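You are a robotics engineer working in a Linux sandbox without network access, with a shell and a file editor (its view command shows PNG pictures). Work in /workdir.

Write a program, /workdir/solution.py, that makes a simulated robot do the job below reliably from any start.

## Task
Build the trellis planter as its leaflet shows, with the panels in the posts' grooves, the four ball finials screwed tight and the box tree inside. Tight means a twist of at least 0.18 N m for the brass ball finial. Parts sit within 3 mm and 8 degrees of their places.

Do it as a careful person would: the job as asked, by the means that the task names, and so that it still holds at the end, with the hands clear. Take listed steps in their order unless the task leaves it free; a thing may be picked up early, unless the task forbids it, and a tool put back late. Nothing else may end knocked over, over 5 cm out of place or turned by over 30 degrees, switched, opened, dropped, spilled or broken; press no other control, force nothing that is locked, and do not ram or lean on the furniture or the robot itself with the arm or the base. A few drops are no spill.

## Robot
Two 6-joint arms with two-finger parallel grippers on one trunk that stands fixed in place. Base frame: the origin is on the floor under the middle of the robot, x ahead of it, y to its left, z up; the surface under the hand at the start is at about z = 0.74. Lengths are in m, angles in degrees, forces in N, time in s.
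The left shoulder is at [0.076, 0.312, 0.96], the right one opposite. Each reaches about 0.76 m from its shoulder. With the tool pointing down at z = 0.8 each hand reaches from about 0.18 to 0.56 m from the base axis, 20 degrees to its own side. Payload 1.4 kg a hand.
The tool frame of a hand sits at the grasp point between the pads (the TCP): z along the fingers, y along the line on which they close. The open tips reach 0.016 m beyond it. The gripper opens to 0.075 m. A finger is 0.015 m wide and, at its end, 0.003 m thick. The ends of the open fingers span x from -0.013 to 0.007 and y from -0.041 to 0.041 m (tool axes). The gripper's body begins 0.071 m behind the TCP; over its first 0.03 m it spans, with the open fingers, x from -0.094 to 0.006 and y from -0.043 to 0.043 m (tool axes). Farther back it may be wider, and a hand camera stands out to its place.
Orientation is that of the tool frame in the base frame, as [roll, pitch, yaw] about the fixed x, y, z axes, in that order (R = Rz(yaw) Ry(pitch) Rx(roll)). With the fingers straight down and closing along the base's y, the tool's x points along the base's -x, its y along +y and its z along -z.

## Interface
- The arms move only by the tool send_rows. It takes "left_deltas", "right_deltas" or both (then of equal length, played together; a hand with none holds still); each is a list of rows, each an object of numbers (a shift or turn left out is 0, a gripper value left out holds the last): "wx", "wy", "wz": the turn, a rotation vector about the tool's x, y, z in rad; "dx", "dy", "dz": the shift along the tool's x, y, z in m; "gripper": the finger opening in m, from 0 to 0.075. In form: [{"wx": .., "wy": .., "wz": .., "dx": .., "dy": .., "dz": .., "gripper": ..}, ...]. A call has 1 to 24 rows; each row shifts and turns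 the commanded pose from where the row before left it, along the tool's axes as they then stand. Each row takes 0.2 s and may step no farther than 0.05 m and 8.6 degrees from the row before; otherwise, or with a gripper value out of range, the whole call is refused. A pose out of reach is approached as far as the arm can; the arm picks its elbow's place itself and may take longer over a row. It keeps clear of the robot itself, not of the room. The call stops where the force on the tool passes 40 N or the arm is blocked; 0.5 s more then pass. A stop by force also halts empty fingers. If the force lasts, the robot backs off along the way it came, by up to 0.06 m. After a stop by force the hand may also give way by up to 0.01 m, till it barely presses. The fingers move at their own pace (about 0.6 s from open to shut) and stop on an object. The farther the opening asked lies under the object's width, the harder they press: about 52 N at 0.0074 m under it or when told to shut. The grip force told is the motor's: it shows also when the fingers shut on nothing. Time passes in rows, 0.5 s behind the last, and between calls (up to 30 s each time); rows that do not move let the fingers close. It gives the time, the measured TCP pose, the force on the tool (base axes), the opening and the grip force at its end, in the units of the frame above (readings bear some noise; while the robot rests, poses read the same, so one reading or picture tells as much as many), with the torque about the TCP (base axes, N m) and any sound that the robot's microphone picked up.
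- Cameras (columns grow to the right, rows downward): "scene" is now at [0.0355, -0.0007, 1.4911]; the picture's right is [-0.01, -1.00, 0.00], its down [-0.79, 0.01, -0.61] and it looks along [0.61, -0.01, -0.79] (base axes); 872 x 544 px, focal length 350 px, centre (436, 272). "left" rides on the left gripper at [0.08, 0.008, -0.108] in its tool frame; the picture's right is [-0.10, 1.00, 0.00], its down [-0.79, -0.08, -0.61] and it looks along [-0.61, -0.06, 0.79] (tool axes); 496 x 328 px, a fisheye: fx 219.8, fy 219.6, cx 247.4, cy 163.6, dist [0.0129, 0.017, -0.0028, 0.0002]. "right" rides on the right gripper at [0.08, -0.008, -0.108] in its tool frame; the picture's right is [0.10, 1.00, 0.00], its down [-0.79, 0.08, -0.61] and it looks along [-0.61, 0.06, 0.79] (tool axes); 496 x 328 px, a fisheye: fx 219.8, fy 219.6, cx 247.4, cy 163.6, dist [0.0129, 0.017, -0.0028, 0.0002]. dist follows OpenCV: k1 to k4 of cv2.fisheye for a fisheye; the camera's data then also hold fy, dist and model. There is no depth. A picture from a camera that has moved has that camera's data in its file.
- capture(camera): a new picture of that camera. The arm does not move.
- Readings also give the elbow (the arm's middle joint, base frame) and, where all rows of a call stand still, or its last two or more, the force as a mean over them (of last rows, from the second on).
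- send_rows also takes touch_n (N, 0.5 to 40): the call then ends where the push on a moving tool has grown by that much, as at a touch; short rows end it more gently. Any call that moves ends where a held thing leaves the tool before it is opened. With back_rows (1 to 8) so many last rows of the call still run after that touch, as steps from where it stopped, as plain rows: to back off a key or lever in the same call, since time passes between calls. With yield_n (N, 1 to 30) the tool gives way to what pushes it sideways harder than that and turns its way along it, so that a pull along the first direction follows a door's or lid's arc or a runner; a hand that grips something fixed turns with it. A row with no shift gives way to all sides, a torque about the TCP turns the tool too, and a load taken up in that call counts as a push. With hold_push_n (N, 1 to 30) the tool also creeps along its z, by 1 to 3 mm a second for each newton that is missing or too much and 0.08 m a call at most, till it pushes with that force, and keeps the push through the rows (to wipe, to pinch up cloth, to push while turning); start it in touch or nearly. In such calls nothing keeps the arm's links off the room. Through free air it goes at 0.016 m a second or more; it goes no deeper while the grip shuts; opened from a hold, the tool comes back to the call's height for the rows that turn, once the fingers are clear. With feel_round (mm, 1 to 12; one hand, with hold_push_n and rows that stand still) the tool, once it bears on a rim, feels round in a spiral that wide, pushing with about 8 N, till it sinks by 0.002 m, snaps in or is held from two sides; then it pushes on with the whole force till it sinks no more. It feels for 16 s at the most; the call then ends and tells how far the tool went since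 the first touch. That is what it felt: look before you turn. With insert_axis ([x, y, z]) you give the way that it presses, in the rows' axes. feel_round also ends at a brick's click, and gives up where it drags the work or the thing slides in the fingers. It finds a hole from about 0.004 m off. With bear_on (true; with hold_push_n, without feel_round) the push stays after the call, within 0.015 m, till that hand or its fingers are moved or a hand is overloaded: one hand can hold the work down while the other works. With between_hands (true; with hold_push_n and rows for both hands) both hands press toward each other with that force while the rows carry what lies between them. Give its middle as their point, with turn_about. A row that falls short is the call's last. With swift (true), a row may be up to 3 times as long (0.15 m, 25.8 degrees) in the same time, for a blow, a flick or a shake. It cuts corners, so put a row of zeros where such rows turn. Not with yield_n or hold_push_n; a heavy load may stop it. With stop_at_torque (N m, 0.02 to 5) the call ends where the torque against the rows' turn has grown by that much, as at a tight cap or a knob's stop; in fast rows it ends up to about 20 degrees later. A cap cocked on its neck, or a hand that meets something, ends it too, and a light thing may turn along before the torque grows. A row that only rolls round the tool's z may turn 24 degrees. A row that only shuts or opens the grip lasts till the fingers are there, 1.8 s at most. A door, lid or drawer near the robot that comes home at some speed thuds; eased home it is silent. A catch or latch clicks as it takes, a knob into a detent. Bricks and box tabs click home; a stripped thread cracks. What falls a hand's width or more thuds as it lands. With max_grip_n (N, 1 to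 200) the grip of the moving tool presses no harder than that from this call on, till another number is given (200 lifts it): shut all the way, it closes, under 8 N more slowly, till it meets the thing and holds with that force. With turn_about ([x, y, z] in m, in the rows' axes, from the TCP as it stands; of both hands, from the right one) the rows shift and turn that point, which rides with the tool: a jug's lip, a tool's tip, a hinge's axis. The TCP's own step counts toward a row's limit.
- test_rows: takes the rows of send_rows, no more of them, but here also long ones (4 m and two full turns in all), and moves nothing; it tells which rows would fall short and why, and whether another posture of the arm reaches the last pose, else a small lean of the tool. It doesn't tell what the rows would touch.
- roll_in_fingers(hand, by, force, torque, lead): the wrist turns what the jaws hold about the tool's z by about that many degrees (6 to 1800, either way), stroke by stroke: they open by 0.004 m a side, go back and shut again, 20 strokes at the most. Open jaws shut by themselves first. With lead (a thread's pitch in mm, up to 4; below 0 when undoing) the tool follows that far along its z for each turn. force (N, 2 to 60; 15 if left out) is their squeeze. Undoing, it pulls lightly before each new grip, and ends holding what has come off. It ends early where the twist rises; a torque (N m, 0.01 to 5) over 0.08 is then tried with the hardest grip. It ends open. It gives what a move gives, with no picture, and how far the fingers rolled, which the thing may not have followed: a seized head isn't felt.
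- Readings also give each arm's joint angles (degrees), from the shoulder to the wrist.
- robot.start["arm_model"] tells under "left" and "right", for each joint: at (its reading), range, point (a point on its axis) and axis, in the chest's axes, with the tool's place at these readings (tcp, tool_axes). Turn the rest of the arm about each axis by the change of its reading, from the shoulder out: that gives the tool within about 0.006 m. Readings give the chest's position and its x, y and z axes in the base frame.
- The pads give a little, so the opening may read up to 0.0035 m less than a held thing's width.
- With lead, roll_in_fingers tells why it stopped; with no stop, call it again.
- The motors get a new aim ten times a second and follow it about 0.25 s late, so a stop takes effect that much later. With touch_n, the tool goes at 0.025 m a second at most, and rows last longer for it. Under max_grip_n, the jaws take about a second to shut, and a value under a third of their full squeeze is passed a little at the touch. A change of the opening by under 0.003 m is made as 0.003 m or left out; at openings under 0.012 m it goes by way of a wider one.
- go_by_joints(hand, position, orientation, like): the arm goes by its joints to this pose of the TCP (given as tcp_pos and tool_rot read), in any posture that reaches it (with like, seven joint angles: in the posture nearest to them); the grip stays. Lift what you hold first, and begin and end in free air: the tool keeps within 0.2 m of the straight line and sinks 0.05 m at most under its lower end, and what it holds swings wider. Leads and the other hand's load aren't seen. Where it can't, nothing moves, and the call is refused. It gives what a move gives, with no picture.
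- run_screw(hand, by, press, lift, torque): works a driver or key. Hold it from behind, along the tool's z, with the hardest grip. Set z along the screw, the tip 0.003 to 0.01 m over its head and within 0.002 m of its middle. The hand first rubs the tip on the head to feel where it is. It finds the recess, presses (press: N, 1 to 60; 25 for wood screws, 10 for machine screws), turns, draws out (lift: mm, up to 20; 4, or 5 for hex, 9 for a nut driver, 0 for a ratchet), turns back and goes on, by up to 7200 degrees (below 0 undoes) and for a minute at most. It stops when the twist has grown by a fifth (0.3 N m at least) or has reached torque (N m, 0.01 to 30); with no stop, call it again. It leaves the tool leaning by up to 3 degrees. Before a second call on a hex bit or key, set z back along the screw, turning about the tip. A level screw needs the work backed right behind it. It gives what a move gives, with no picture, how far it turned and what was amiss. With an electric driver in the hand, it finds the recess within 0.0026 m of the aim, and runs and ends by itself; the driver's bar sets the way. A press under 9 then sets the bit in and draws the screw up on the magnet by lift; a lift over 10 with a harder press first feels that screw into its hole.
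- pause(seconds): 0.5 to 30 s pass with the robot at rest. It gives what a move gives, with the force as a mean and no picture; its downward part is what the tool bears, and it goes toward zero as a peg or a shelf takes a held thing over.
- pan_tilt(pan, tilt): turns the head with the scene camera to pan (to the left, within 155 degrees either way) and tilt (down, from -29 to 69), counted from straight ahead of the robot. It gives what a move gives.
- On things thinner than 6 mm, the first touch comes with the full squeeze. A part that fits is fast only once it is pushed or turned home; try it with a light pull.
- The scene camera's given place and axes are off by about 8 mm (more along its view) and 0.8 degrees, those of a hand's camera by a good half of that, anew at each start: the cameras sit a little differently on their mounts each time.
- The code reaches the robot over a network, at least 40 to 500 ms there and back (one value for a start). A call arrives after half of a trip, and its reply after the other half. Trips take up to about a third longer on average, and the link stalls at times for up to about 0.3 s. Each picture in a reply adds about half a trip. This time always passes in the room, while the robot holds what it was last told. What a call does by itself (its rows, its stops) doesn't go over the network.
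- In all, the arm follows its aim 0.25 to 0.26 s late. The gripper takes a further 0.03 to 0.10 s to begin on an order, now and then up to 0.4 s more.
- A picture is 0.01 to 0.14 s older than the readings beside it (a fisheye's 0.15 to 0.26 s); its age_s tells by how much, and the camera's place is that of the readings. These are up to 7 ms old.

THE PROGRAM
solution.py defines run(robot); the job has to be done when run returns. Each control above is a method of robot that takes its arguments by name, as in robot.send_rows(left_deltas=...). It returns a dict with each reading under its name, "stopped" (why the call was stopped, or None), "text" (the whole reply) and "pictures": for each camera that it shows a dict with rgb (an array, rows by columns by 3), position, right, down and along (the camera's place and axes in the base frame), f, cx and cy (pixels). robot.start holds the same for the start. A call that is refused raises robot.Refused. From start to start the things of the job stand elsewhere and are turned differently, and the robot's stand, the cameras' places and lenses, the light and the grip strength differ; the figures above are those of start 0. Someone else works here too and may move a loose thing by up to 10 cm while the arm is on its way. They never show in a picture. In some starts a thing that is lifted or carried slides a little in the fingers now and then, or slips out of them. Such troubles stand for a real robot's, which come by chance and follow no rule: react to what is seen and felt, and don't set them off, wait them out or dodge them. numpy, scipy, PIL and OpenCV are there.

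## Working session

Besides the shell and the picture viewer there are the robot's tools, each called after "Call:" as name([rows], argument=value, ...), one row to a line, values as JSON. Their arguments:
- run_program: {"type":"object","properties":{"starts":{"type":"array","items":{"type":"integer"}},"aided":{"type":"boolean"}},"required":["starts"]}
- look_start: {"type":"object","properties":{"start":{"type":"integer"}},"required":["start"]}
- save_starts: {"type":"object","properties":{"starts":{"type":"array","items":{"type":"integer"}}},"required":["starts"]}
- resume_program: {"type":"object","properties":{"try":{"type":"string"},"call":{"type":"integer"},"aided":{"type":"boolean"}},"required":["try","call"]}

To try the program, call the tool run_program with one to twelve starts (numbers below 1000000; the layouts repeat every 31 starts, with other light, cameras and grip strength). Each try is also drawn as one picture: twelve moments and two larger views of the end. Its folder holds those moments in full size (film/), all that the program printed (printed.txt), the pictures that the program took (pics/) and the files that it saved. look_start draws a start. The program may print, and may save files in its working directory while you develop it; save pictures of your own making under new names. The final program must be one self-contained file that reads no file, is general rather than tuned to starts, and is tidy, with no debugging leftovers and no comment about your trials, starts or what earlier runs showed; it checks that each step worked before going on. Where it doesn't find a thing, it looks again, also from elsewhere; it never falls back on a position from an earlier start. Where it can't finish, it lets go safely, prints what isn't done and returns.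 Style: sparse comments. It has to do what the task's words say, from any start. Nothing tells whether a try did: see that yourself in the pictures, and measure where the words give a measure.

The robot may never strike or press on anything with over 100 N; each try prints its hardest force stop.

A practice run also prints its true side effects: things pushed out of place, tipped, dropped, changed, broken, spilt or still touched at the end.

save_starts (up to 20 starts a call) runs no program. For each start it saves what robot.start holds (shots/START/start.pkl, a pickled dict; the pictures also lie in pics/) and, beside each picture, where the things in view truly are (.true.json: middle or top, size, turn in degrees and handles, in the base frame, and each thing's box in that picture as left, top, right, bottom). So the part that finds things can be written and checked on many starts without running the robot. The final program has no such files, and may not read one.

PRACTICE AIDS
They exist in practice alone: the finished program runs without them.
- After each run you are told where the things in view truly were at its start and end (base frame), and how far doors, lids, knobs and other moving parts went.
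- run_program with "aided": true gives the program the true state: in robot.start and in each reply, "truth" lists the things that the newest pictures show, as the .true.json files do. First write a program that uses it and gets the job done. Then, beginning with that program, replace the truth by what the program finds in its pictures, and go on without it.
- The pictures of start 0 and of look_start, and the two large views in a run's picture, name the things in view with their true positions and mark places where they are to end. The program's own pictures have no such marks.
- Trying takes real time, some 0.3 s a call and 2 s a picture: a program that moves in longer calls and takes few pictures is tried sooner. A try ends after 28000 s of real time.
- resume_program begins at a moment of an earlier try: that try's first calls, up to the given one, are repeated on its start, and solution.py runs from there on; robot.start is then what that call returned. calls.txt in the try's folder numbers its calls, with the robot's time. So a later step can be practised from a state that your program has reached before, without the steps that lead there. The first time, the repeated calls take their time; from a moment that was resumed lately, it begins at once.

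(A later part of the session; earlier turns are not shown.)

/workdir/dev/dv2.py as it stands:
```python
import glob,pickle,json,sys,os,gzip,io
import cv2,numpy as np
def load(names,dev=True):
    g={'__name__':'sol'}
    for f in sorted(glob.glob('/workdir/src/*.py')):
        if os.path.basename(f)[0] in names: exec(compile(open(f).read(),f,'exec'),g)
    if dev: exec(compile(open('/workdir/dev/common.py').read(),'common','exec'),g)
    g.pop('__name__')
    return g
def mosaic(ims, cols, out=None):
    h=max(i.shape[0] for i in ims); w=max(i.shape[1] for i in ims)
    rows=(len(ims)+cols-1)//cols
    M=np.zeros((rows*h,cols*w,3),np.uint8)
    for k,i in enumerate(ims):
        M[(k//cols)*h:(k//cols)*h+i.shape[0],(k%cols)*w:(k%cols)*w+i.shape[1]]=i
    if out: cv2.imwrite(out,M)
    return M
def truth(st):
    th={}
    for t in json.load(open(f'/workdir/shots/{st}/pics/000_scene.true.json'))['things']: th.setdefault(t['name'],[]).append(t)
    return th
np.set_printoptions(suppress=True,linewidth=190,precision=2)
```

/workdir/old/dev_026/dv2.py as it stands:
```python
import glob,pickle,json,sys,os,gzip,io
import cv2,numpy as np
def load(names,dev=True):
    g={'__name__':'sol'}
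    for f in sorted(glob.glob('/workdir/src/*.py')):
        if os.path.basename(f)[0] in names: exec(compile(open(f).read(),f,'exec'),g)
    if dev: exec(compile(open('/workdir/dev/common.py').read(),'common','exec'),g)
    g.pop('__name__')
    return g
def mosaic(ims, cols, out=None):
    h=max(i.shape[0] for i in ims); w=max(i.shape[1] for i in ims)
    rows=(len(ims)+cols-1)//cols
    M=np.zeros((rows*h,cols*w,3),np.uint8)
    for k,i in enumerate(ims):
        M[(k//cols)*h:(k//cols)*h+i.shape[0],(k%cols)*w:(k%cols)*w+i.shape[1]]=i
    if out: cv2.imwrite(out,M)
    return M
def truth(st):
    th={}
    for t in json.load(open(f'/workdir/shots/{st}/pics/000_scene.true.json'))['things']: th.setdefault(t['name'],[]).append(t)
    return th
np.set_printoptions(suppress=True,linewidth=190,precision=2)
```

View /workdir/runs/032_start83/film.png

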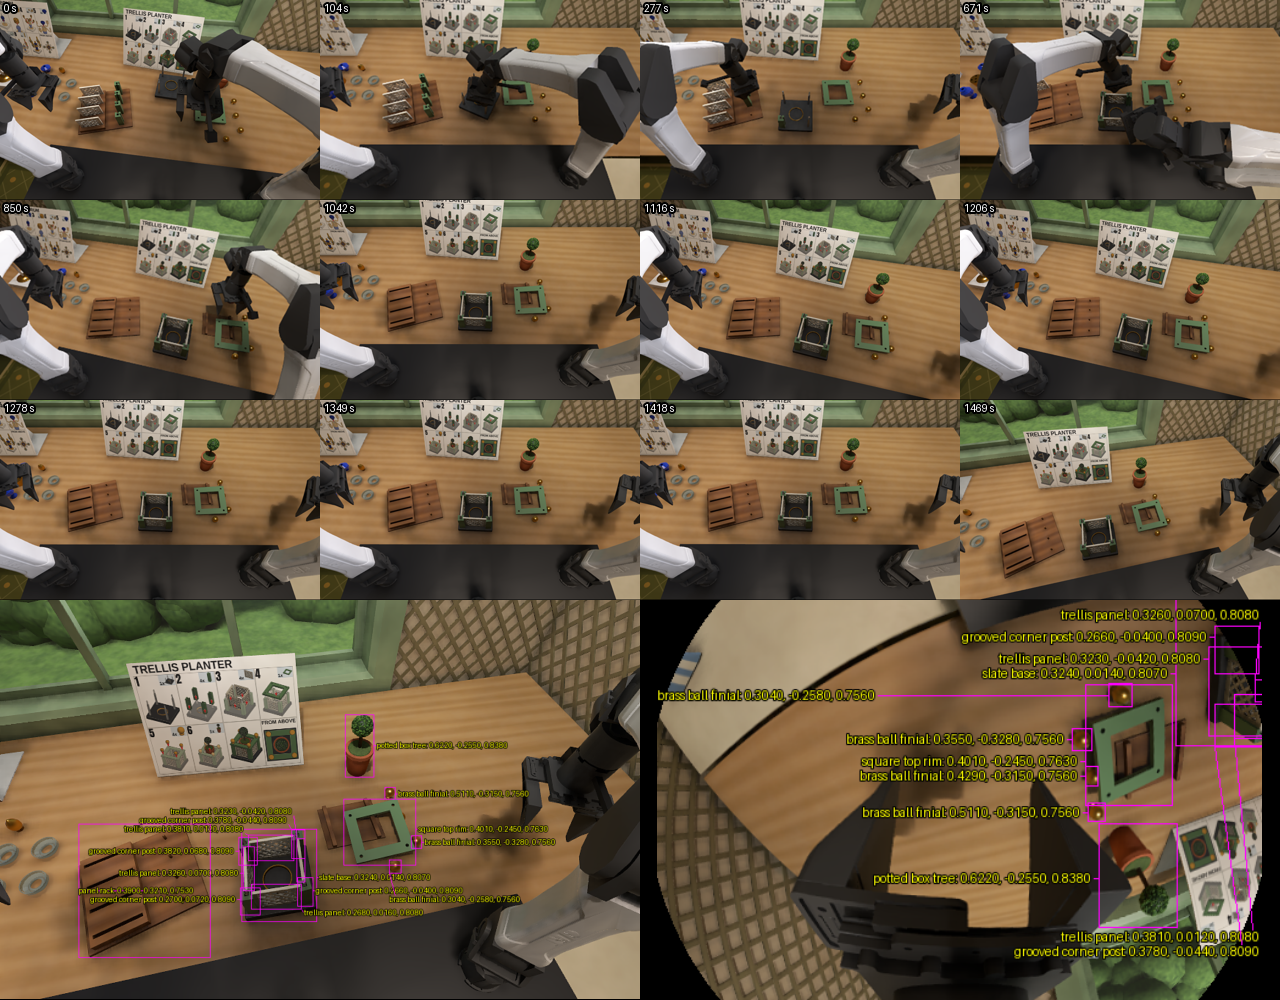

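```bash
cd /workdir; awk '/^peer 215/{f=1} f' runs/032_start83/log.txt | cut -c1-150 | head -50; cd dev; python show.py 032_start83 215 217 218 229 -s 1.4
```

```text
peer 215 right [ 0.416 -0.232  0.757] [441.3 -213.9 801.0 | 180.0 19.7 -169.1]
      guess [432.0 -236.0 757.0 | 0.0 0.0 15.0] -> [422.2 -231.7 757.7 | -8.6 -4.0 3.1] [  186.    336.1 15949. ] 0.55 merit 706.3
      guess [420.0 -240.0 757.0 | 0.0 0.0 0.0] -> [418.5 -232.4 758.8 | -9.5 -5.3 1.9] [  263.6   334.9 17097. ] 0.79 merit 830.3
      guess [424.0 -236.0 757.0 | 0.0 0.0 60.0] -> [426.8 -238.1 756.8 | -3.3 -1.1 92.6] [  155.3   367.2 13435. ] 0.42 merit 564.2
      guess [416.0 -232.0 757.0 | 0.0 0.0 45.0] -> [419.5 -240.8 760.0 | 0.3 -4.1 14.1] [  134.8   337.  13362. ] 0.40 merit 551.3
      guess [432.0 -228.0 757.0 | 0.0 0.0 30.0] -> [421.7 -231.2 757.8 | -8.6 -4.4 3.4] [  184.2   334.4 16421. ] 0.55 merit 724.0
      guess [416.0 -228.0 757.0 | 0.0 0.0 75.0] -> [418.0 -231.5 758.5 | -5.3 9.5 91.1] [  261.9   333.6 17097. ] 0.78 merit 829.0
      guess [432.0 -236.0 757.0 | 0.0 0.0 15.0] -> [419.2 -231.9 759.2 | -9.8 -5.5 2.0] [  265.8   334.9 17132. ] 0.79 merit 833.9
      guess [420.0 -240.0 757.0 | 0.0 0.0 0.0] -> [418.7 -232.0 759.1 | -9.9 -5.4 1.9] [  266.7   335.7 17171. ] 0.79 merit 836.1
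      guess [424.0 -236.0 757.0 | 0.0 0.0 60.0] -> [418.9 -231.8 759.1 | -5.5 9.8 91.0] [  265.5   334.6 17132. ] 0.79 merit 833.7
      guess [459.6 -173.5 757.1 | -0.0 0.0 4.6] -> [459.6 -174.6 757.0 | 0.1 0.4 4.5] [  150.9   373.4 -9352. ] 0.40 merit -353.9
cost 1 of 39
   look 216 call 416 base+panel+post 0.72 moved [-2.8  2.   1.7] [0.1 0.1 0.4] (0.7s)
peer 217 right [ 0.46  -0.175  0.757] [466.9 -135.8 801.6 | -179.9 0.1 -117.8]
      guess [459.6 -174.6 757.0 | 0.1 0.4 4.5] -> [459.8 -171.9 759.1 | -15.9 -2.6 2.3] [   290.1    698.7 -21024. ] 0.42 merit -795.4
cost 1 of 40
peer 218 right [ 0.46  -0.171  0.757] [489.8 -173.5 800.1 | -179.8 19.8 153.0]
      guess [459.8 -171.9 759.1 | -15.9 -2.6 2.3] -> [460.2 -165.0 755.6 | -25.9 -5.2 3.1] [   403.7    984.8 -34372. ] 0.41 merit -1315.9
cost 1 of 44
   look 219 call 424 base+panel+post 0.70 moved [-0.1 -0.6 -0.4] [-0.1  0.1  0. ] (0.6s)
peer 220 right [ 0.435 -0.178  0.757] [470.1 -153.8 804.5 | -179.9 0.4 -161.9]
      guess [415.0 -238.2 757.0 | 0.0 0.0 0.0] -> [416.8 -233.2 759.8 | -9.1 -5.0 2.0] [  235.2   255.5 12658. ] 0.92 merit 652.1
      guess [423.0 -242.2 757.0 | 0.0 0.0 15.0] -> [417.4 -233.8 759.8 | -9.0 -5.1 2.1] [  236.    255.5 12655. ] 0.92 merit 652.8
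      guess [423.0 -230.2 757.0 | 0.0 0.0 75.0] -> [417.4 -232.2 759.5 | -5.1 9.1 91.2] [  233.7   254.2 12658. ] 0.92 merit 651.0
      guess [419.0 -234.2 757.0 | 0.0 0.0 45.0] -> [419.6 -232.0 758.6 | -0.1 -2.2 44.3] [  91.3  270.  4868. ] 0.34 merit 191.5
      guess [415.0 -238.2 757.0 | 0.0 0.0 0.0] -> [416.9 -232.9 760.0 | -9.6 -5.4 1.9] [  234.2   252.9 12618. ] 0.93 merit 650.4
      guess [423.0 -242.2 757.0 | 0.0 0.0 15.0] -> [417.2 -233.1 760.1 | -9.6 -5.4 2.0] [  233.5   252.9 12631. ] 0.92 merit 650.2
      guess [423.0 -230.2 757.0 | 0.0 0.0 75.0] -> [417.2 -232.3 759.9 | -5.5 9.6 91.0] [  232.    251.6 12618. ] 0.92 merit 648.7
      guess [459.6 -173.5 757.1 | -0.0 0.0 4.6] -> [458.4 -170.9 757.2 | 0.0 0.1 4.3] [   142.5    378.9 -12881. ] 0.38 merit -505.3
cost 1 of 40
   look 221 call 428 base+panel+post 0.74 moved [0.7 0.  0.1] [ 0.  -0.1 -0. ] (0.6s)
peer 222 right [ 0.46  -0.173  0.757] [483.1 -153.5 800.8 | 179.9 19.7 -162.5]
      guess [423.6 -233.5 757.0 | 0.0 0.0 0.0] -> [419.0 -231.0 758.9 | -9.6 -5.1 2.3] [  191.7   216.5 13189. ] 0.89 merit 643.5
      guess [427.6 -245.5 757.0 | 0.0 0.0 15.0] -> [419.2 -232.7 759.2 | -9.6 -5.2 2.3] [  192.9   217.8 13221. ] 0.89 merit 645.5
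      guess [439.6 -229.5 757.0 | 0.0 0.0 75.0] -> [450.2 -229.5 757.5 | -0.9 7.6 93.1] [ 142.2  269.2 4653. ] 0.53 merit 234.0
      guess [423.6 -233.5 757.0 | 0.0 0.0 0.0] -> [418.9 -231.0 759.3 | -9.9 -5.4 2.3] [  192.6   216.5 13171. ] 0.89 merit 643.6
      guess [427.6 -245.5 757.0 | 0.0 0.0 15.0] -> [422.4 -256.8 789.4 | 34.6 50.0 37.3] [ 27.4  58.2 480. ] 0.47 merit 26.2
      guess [439.6 -229.5 757.0 | 0.0 0.0 75.0] -> [448.9 -232.1 773.6 | 50.2 21.2 82.1] [  54.1  128.4 3082. ] 0.42 merit 132.5
      guess [459.6 -173.5 757.1 | -0.0 0.0 4.6] -> [459.0 -180.8 757.3 | -0.0 0.0 4.4] [   134.2    343.5 -13252. ] 0.39 merit -516.1
cost 12 of 34
   look 223 call 433 base+panel+post 0.83 moved [-0.7 -1.4  0.4] [-0.1  0.1  0. ] (0.9s)
peer 224 left [0.328 0.025 0.766] [294.9 48.6 908.6 | -180.0 19.3 134.2]
      guess [327.2 24.7 852.1 | -0.0 -0.0 0.8] -> [325.3 18.5 851.9 | 0.3 -0.0 1.8] [  205.7   358.6 -3999. ] 0.57 merit -79.8
cost 16 of 34
   look 225 call 439 base+panel+post 0.72 moved [-0.2  3.3  2. ] [ 0.4 -0.1  0. ] (0.9s)
peer 226 right [0.325 0.019 0.766] [317.7 -25.5 908.8 | 179.8 19.7 -85.0]
      guess [325.3 18.5 851.9 | 0.3 -0.0 1.8] -> [323.3 13.7 842.3 | -2.9 0.7 0.9] [  370.   666. -3218.] 0.56 merit 8.2
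cost 13 of 34
   look 227 call 443 base+panel+post 0.70 moved [2.1 0.8 1.9] [ 0.2 -0.1 -0.2] (0.9s)
   look 228 call 443 rack 0.82 moved [ 1.6 -1.9 -0. ] [-0. -0. -0.] (0.1s)
```

View /workdir/v/a.png

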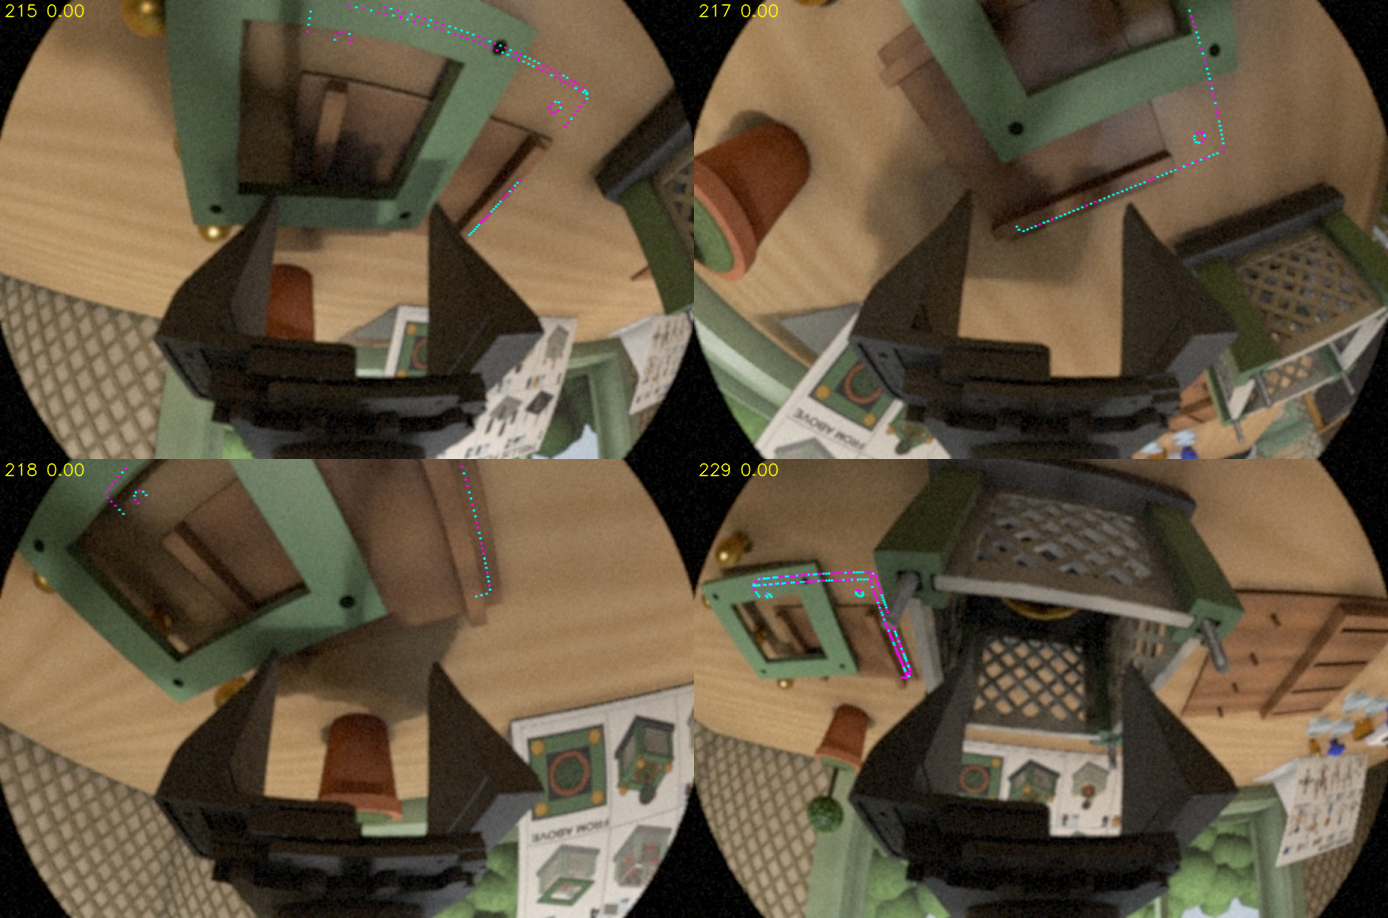

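View /workdir/runs/032_start87/film.png

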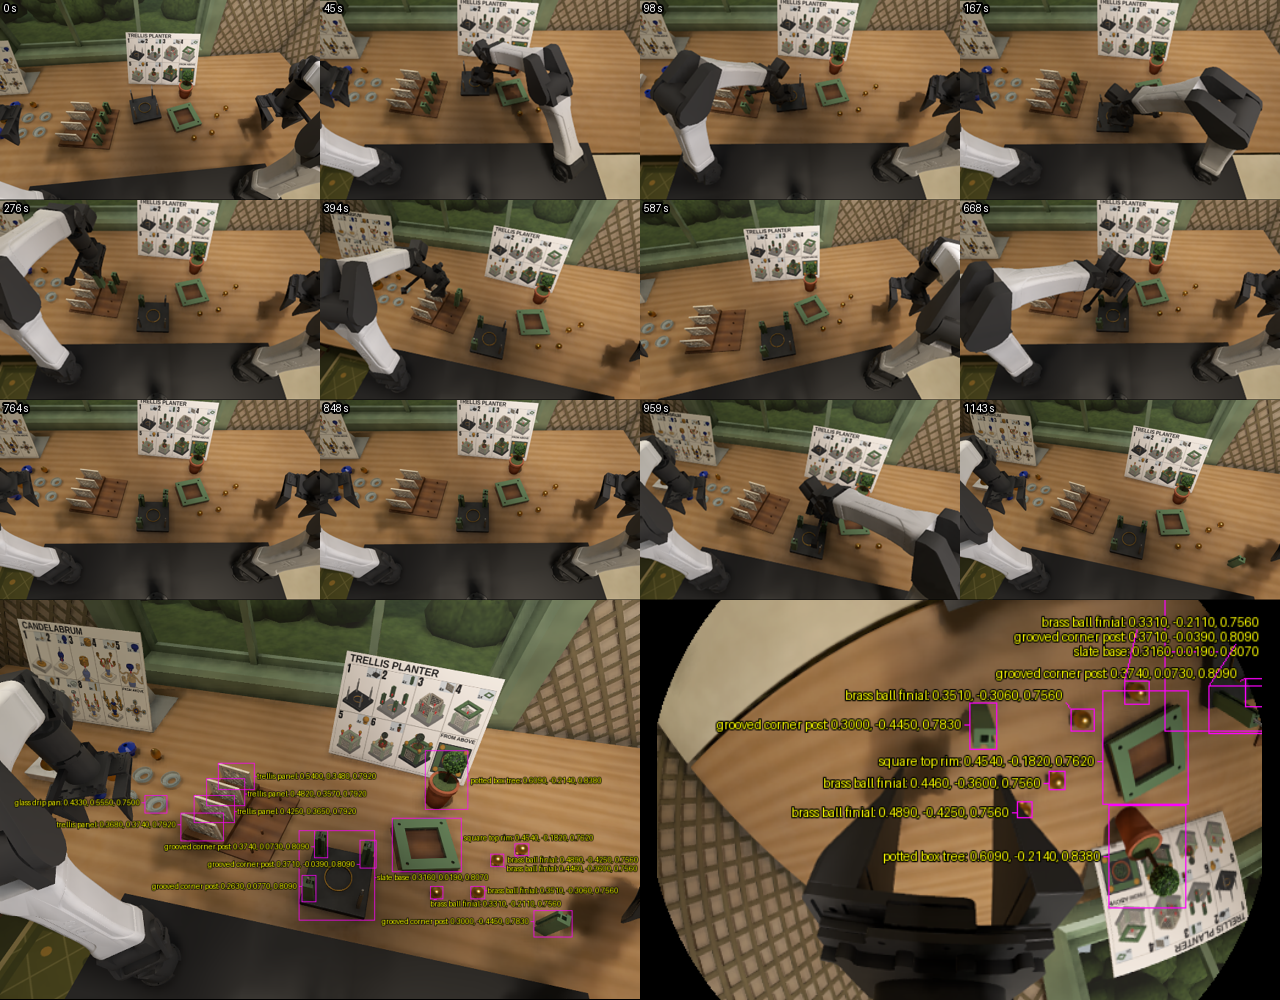

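```bash
cd /workdir; awk '/^== fetch_post.3 call 234/{f=1} f' runs/032_start87/log.txt | grep -v '^      guess\|^  File\|^    \S\|^           \|Traceback\|run_path\|^gaps\|^     *~\|^   look\|^cost' | cut -c1-170 | head -120; cd dev; python show.py 032_start87 82 87 91 92 121 122 -s 1.2 -c 3
```

```text
== fetch_post/3 call 234 t 513 real 682
way left post [519.6 225.8 747.9 | 0.0 0.0 172.9] tool [519.2 222.9 826.2 | -180.0 15.0 -97.1]
settled left [0.6 0.1 0.5] q [ 10.  50.  67.  64. 105.  93.]
TROUBLE fetch_post/3 the fingers missed the post call 242
== regroup/3 call 242 t 534 real 702
== seek/3 call 249 t 549 real 716
peer 140 left [0.52  0.226 0.748] [500.0 206.9 868.1 | -179.8 20.0 -143.9]
peer 142 left [ 0.428 -0.04   0.74 ] [378.4 -0.6 911.1 | 179.7 19.7 136.8]
peer 145 right [ 0.424 -0.041  0.74 ] [405.3 -103.1 857.0 | 178.9 34.7 -99.9]
peer 148 right [ 0.421 -0.038  0.74 ] [398.8 -29.7 856.6 | -179.9 19.9 170.7]
FOUND post None [421.0 -39.0 740.0 | 0.0 0.0 171.0] tilt 0 
== fetch_post/3 call 266 t 608 real 781
TROUBLE fetch_post/3 neither hand can get at it call 266
== regroup/3 call 266 t 608 real 782
== seek/3 call 274 t 628 real 805
peer 156 right [ 0.428 -0.04   0.74 ] [406.0 -32.0 858.9 | 180.0 20.0 170.3]
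peer 158 left [ 0.421 -0.039  0.74 ] [364.5 6.7 858.0 | -179.9 34.2 136.7]
peer 161 left [ 0.429 -0.044  0.74 ] [402.4 -50.1 859.0 | 179.7 20.2 -178.1]
peer 163 left [ 0.428 -0.038  0.74 ] [420.8 58.1 964.8 | 179.5 20.4 92.3]
FOUND post None [421.2 -39.3 740.0 | 0.0 0.0 170.9] tilt 0 
== fetch_post/3 call 293 t 690 real 883
TROUBLE fetch_post/3 neither hand can get at it call 293
== regroup/3 call 293 t 690 real 884
== seek/3 call 298 t 701 real 895
peer 171 right [ 0.428 -0.04   0.74 ] [410.7 -101.6 859.3 | 179.5 35.0 -100.0]
peer 174 right [ 0.423 -0.028  0.74 ] [410.9 -82.7 911.0 | -180.0 20.3 -98.0]
peer 176 left [ 0.423 -0.03   0.74 ] [412.7 41.5 861.0 | -180.0 34.8 92.7]
FOUND post None [421.7 -37.1 740.0 | 0.0 0.0 172.9] tilt 0 
== fetch_post/3 call 311 t 747 real 959
TROUBLE fetch_post/3 neither hand can get at it call 311
== regroup/3 call 311 t 747 real 959
== seek/3 call 318 t 764 real 975
peer 184 left [ 0.428 -0.04   0.74 ] [365.1 -46.9 906.9 | 179.6 20.0 -178.3]
peer 187 right [ 0.422 -0.037  0.74 ] [345.6 -86.2 963.2 | -179.9 20.4 -143.9]
peer 190 left [ 0.425 -0.036  0.74 ] [398.0 -41.8 859.6 | -179.9 20.2 -177.3]
peer 192 left [ 0.425 -0.037  0.74 ] [417.6 36.0 860.2 | -179.6 34.7 92.5]
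FOUND post None [421.5 -38.2 740.0 | 0.0 0.0 171.5] tilt 0 
== fetch_post/3 call 336 t 826 real 1050
TROUBLE fetch_post/3 neither hand can get at it call 336
== regroup/3 call 336 t 826 real 1050
== seek/3 call 343 t 844 real 1068
peer 200 right [ 0.428 -0.04   0.74 ] [379.7 -69.4 911.2 | -179.8 20.0 -144.6]
peer 203 right [ 0.425 -0.036  0.74 ] [410.7 -97.1 862.0 | 180.0 35.3 -99.3]
peer 205 left [ 0.423 -0.035  0.74 ] [415.0 27.7 909.1 | -179.6 19.7 92.2]
FOUND post None [421.9 -37.6 740.0 | 0.0 0.0 171.5] tilt 0 
== fetch_post/3 call 356 t 891 real 1129
TROUBLE fetch_post/3 neither hand can get at it call 356
== regroup/3 call 356 t 891 real 1129
== seek/3 call 362 t 905 real 1145
peer 213 right [ 0.446 -0.04   0.74 ] [426.0 -30.0 861.2 | 179.5 20.1 168.7]
peer 216 left [ 0.425 -0.038  0.74 ] [396.9 -43.4 858.1 | 180.0 20.1 -177.9]
peer 219 right [ 0.427 -0.038  0.74 ] [364.5 -21.5 859.7 | 179.8 35.0 170.5]
FOUND post None [400.2 -34.7 748.1 | 38.6 -0.0 83.9] tilt 39 
== stand_up/3 call 378 t 961 real 1204
way left post [400.2 -34.7 748.1 | 38.6 -0.0 83.9] tool [437.5 -38.7 805.8 | 180.0 20.0 173.9]
settled left [-0.5 -1.2 -0.2] q [ 44.  47.  78.  37. 101.  36.]
gap 0.0235
== set_down/3 call 391 t 995 real 1244
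== seek/3 call 401 t 1021 real 1293
peer 237 left [0.506 0.128 0.74 ] [479.4 131.8 862.2 | -179.5 19.8 159.1]
peer 240 right [0.504 0.126 0.74 ] [495.4 -57.4 963.9 | -179.5 35.2 -91.1]
peer 243 right [0.503 0.126 0.74 ] [318.6 135.0 953.5 | -179.5 34.5 179.3]
FOUND post None [501.6 82.6 752.1 | -87.0 89.9 0.5] tilt 90 
== stand_up/3 call 417 t 1072 real 1351
way right post [501.6 82.6 752.1 | -87.0 89.9 0.5] tool [503.1 119.3 754.6 | -179.9 42.0 -92.4]
settled right [ 0.3 -1.6  0.6] q [ 38.  74.  44.  32.  59. -40.]
gap 0.0235
== set_down/3 call 428 t 1100 real 1387
== seek/3 call 439 t 1130 real 1441
left errors [-1.294  0.382 -0.141  1.23  -0.422  2.781] friction [0.547 1.117 0.954 0.872 0.697 0.717] sag [-0.109 -0.371 -0.014 -0.159 -0.142  0.01 ]
right errors [ 0.736  0.051  0.183 -1.012  0.807  1.074] friction [0.507 1.013 0.625 0.708 0.748 0.556] sag [-0.042 -0.263 -0.388  0.234 -0.133 -0.075]
```

View /workdir/v/a.png

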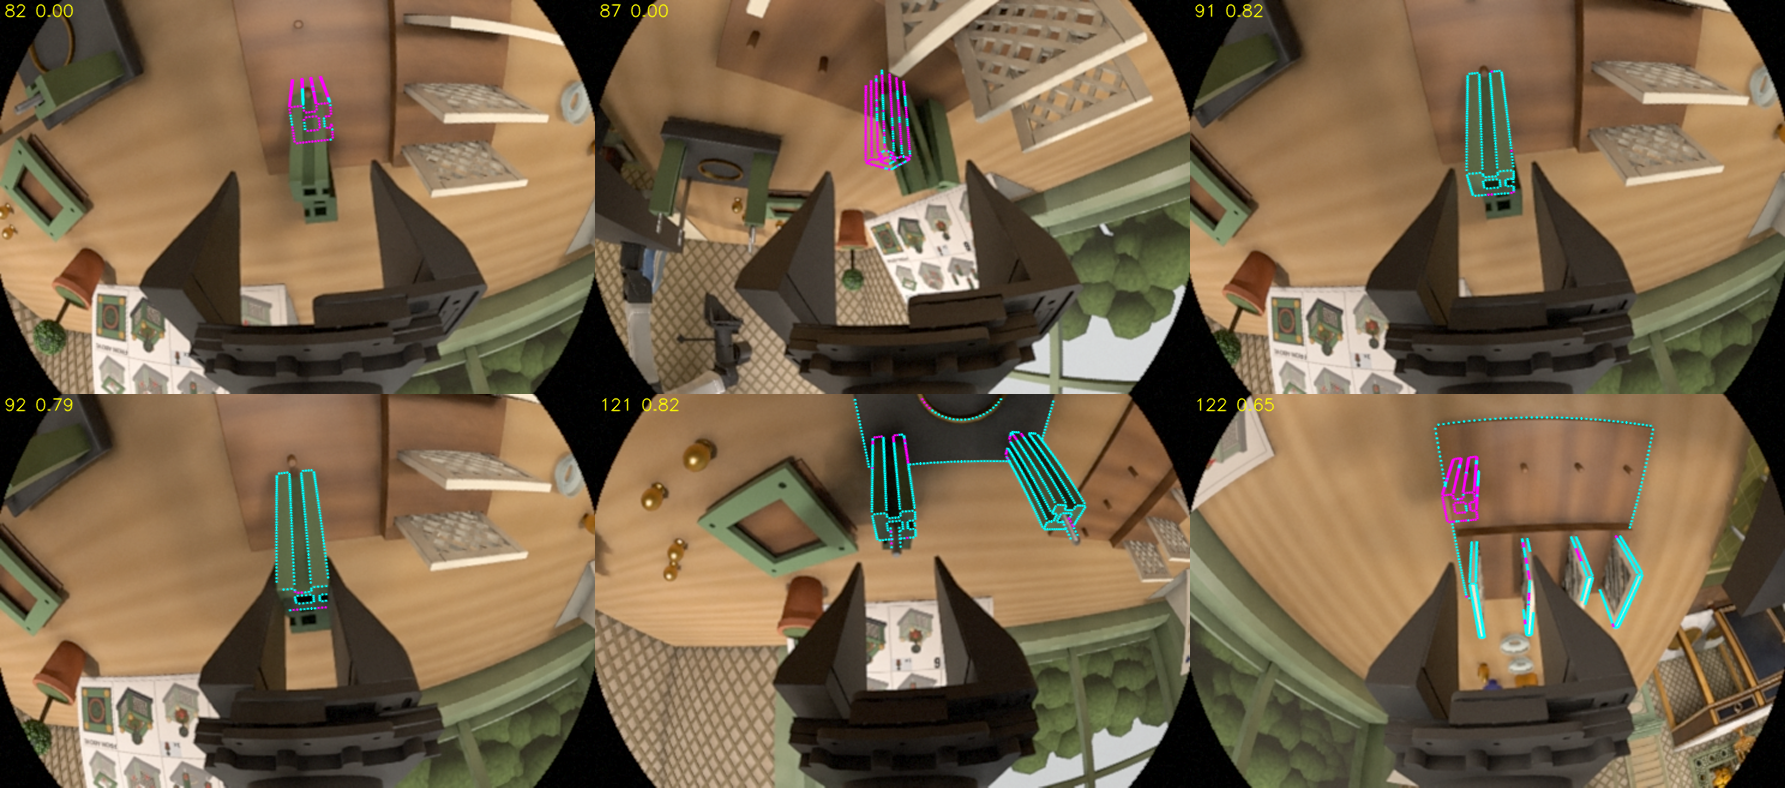

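```bash
cd /workdir; wc -l src/*.py; ls dev; ls runs | tail -15
```

```text
   172 src/a_geometry.py
   254 src/b_shapes.py
   342 src/c_estimate.py
   223 src/d_arm.py
    75 src/e_survey.py
   266 src/f_cell.py
   295 src/g_search.py
   445 src/h_build.py
  2072 total
bias.py
bias2.py
body.py
cal1.py
cal2.py
cal3.py
cal4.pkl
cal4.py
cal5.py
cal6.pkl
cal6.py
cal7.py
collect.py
colours.py
common.py
dry.py
dv.py
dv2.py
e1.py
e2.py
e3.py
ed.py
finger.pkl
hooks.py
make.py
mv.py
mv2.py
plot.py
shapecal.py
show.py
side.py
slim.py
spot.py
stair.py
sum.sh
t1.py
t10.py
t11.py
t12.py
t13.py
t14.py
t15.py
t16.py
t17.py
t18.py
t19.py
t2.py
t20.py
t21.py
t22.py
t23.py
t3.py
t4.py
t5.py
t6.py
t7.py
t8.py
t9.py
t_survey.py
x1.py
x_body.py
x_drop.py
x_feel.py
x_fin.py
x_prof.py
x_res.py
x_tour.py
031_start77
031_start78
031_start79
032_start80
032_start81
032_start82
032_start83
032_start84
032_start85
032_start86
032_start87
032_start88
032_start89
032_start90
032_start91
```

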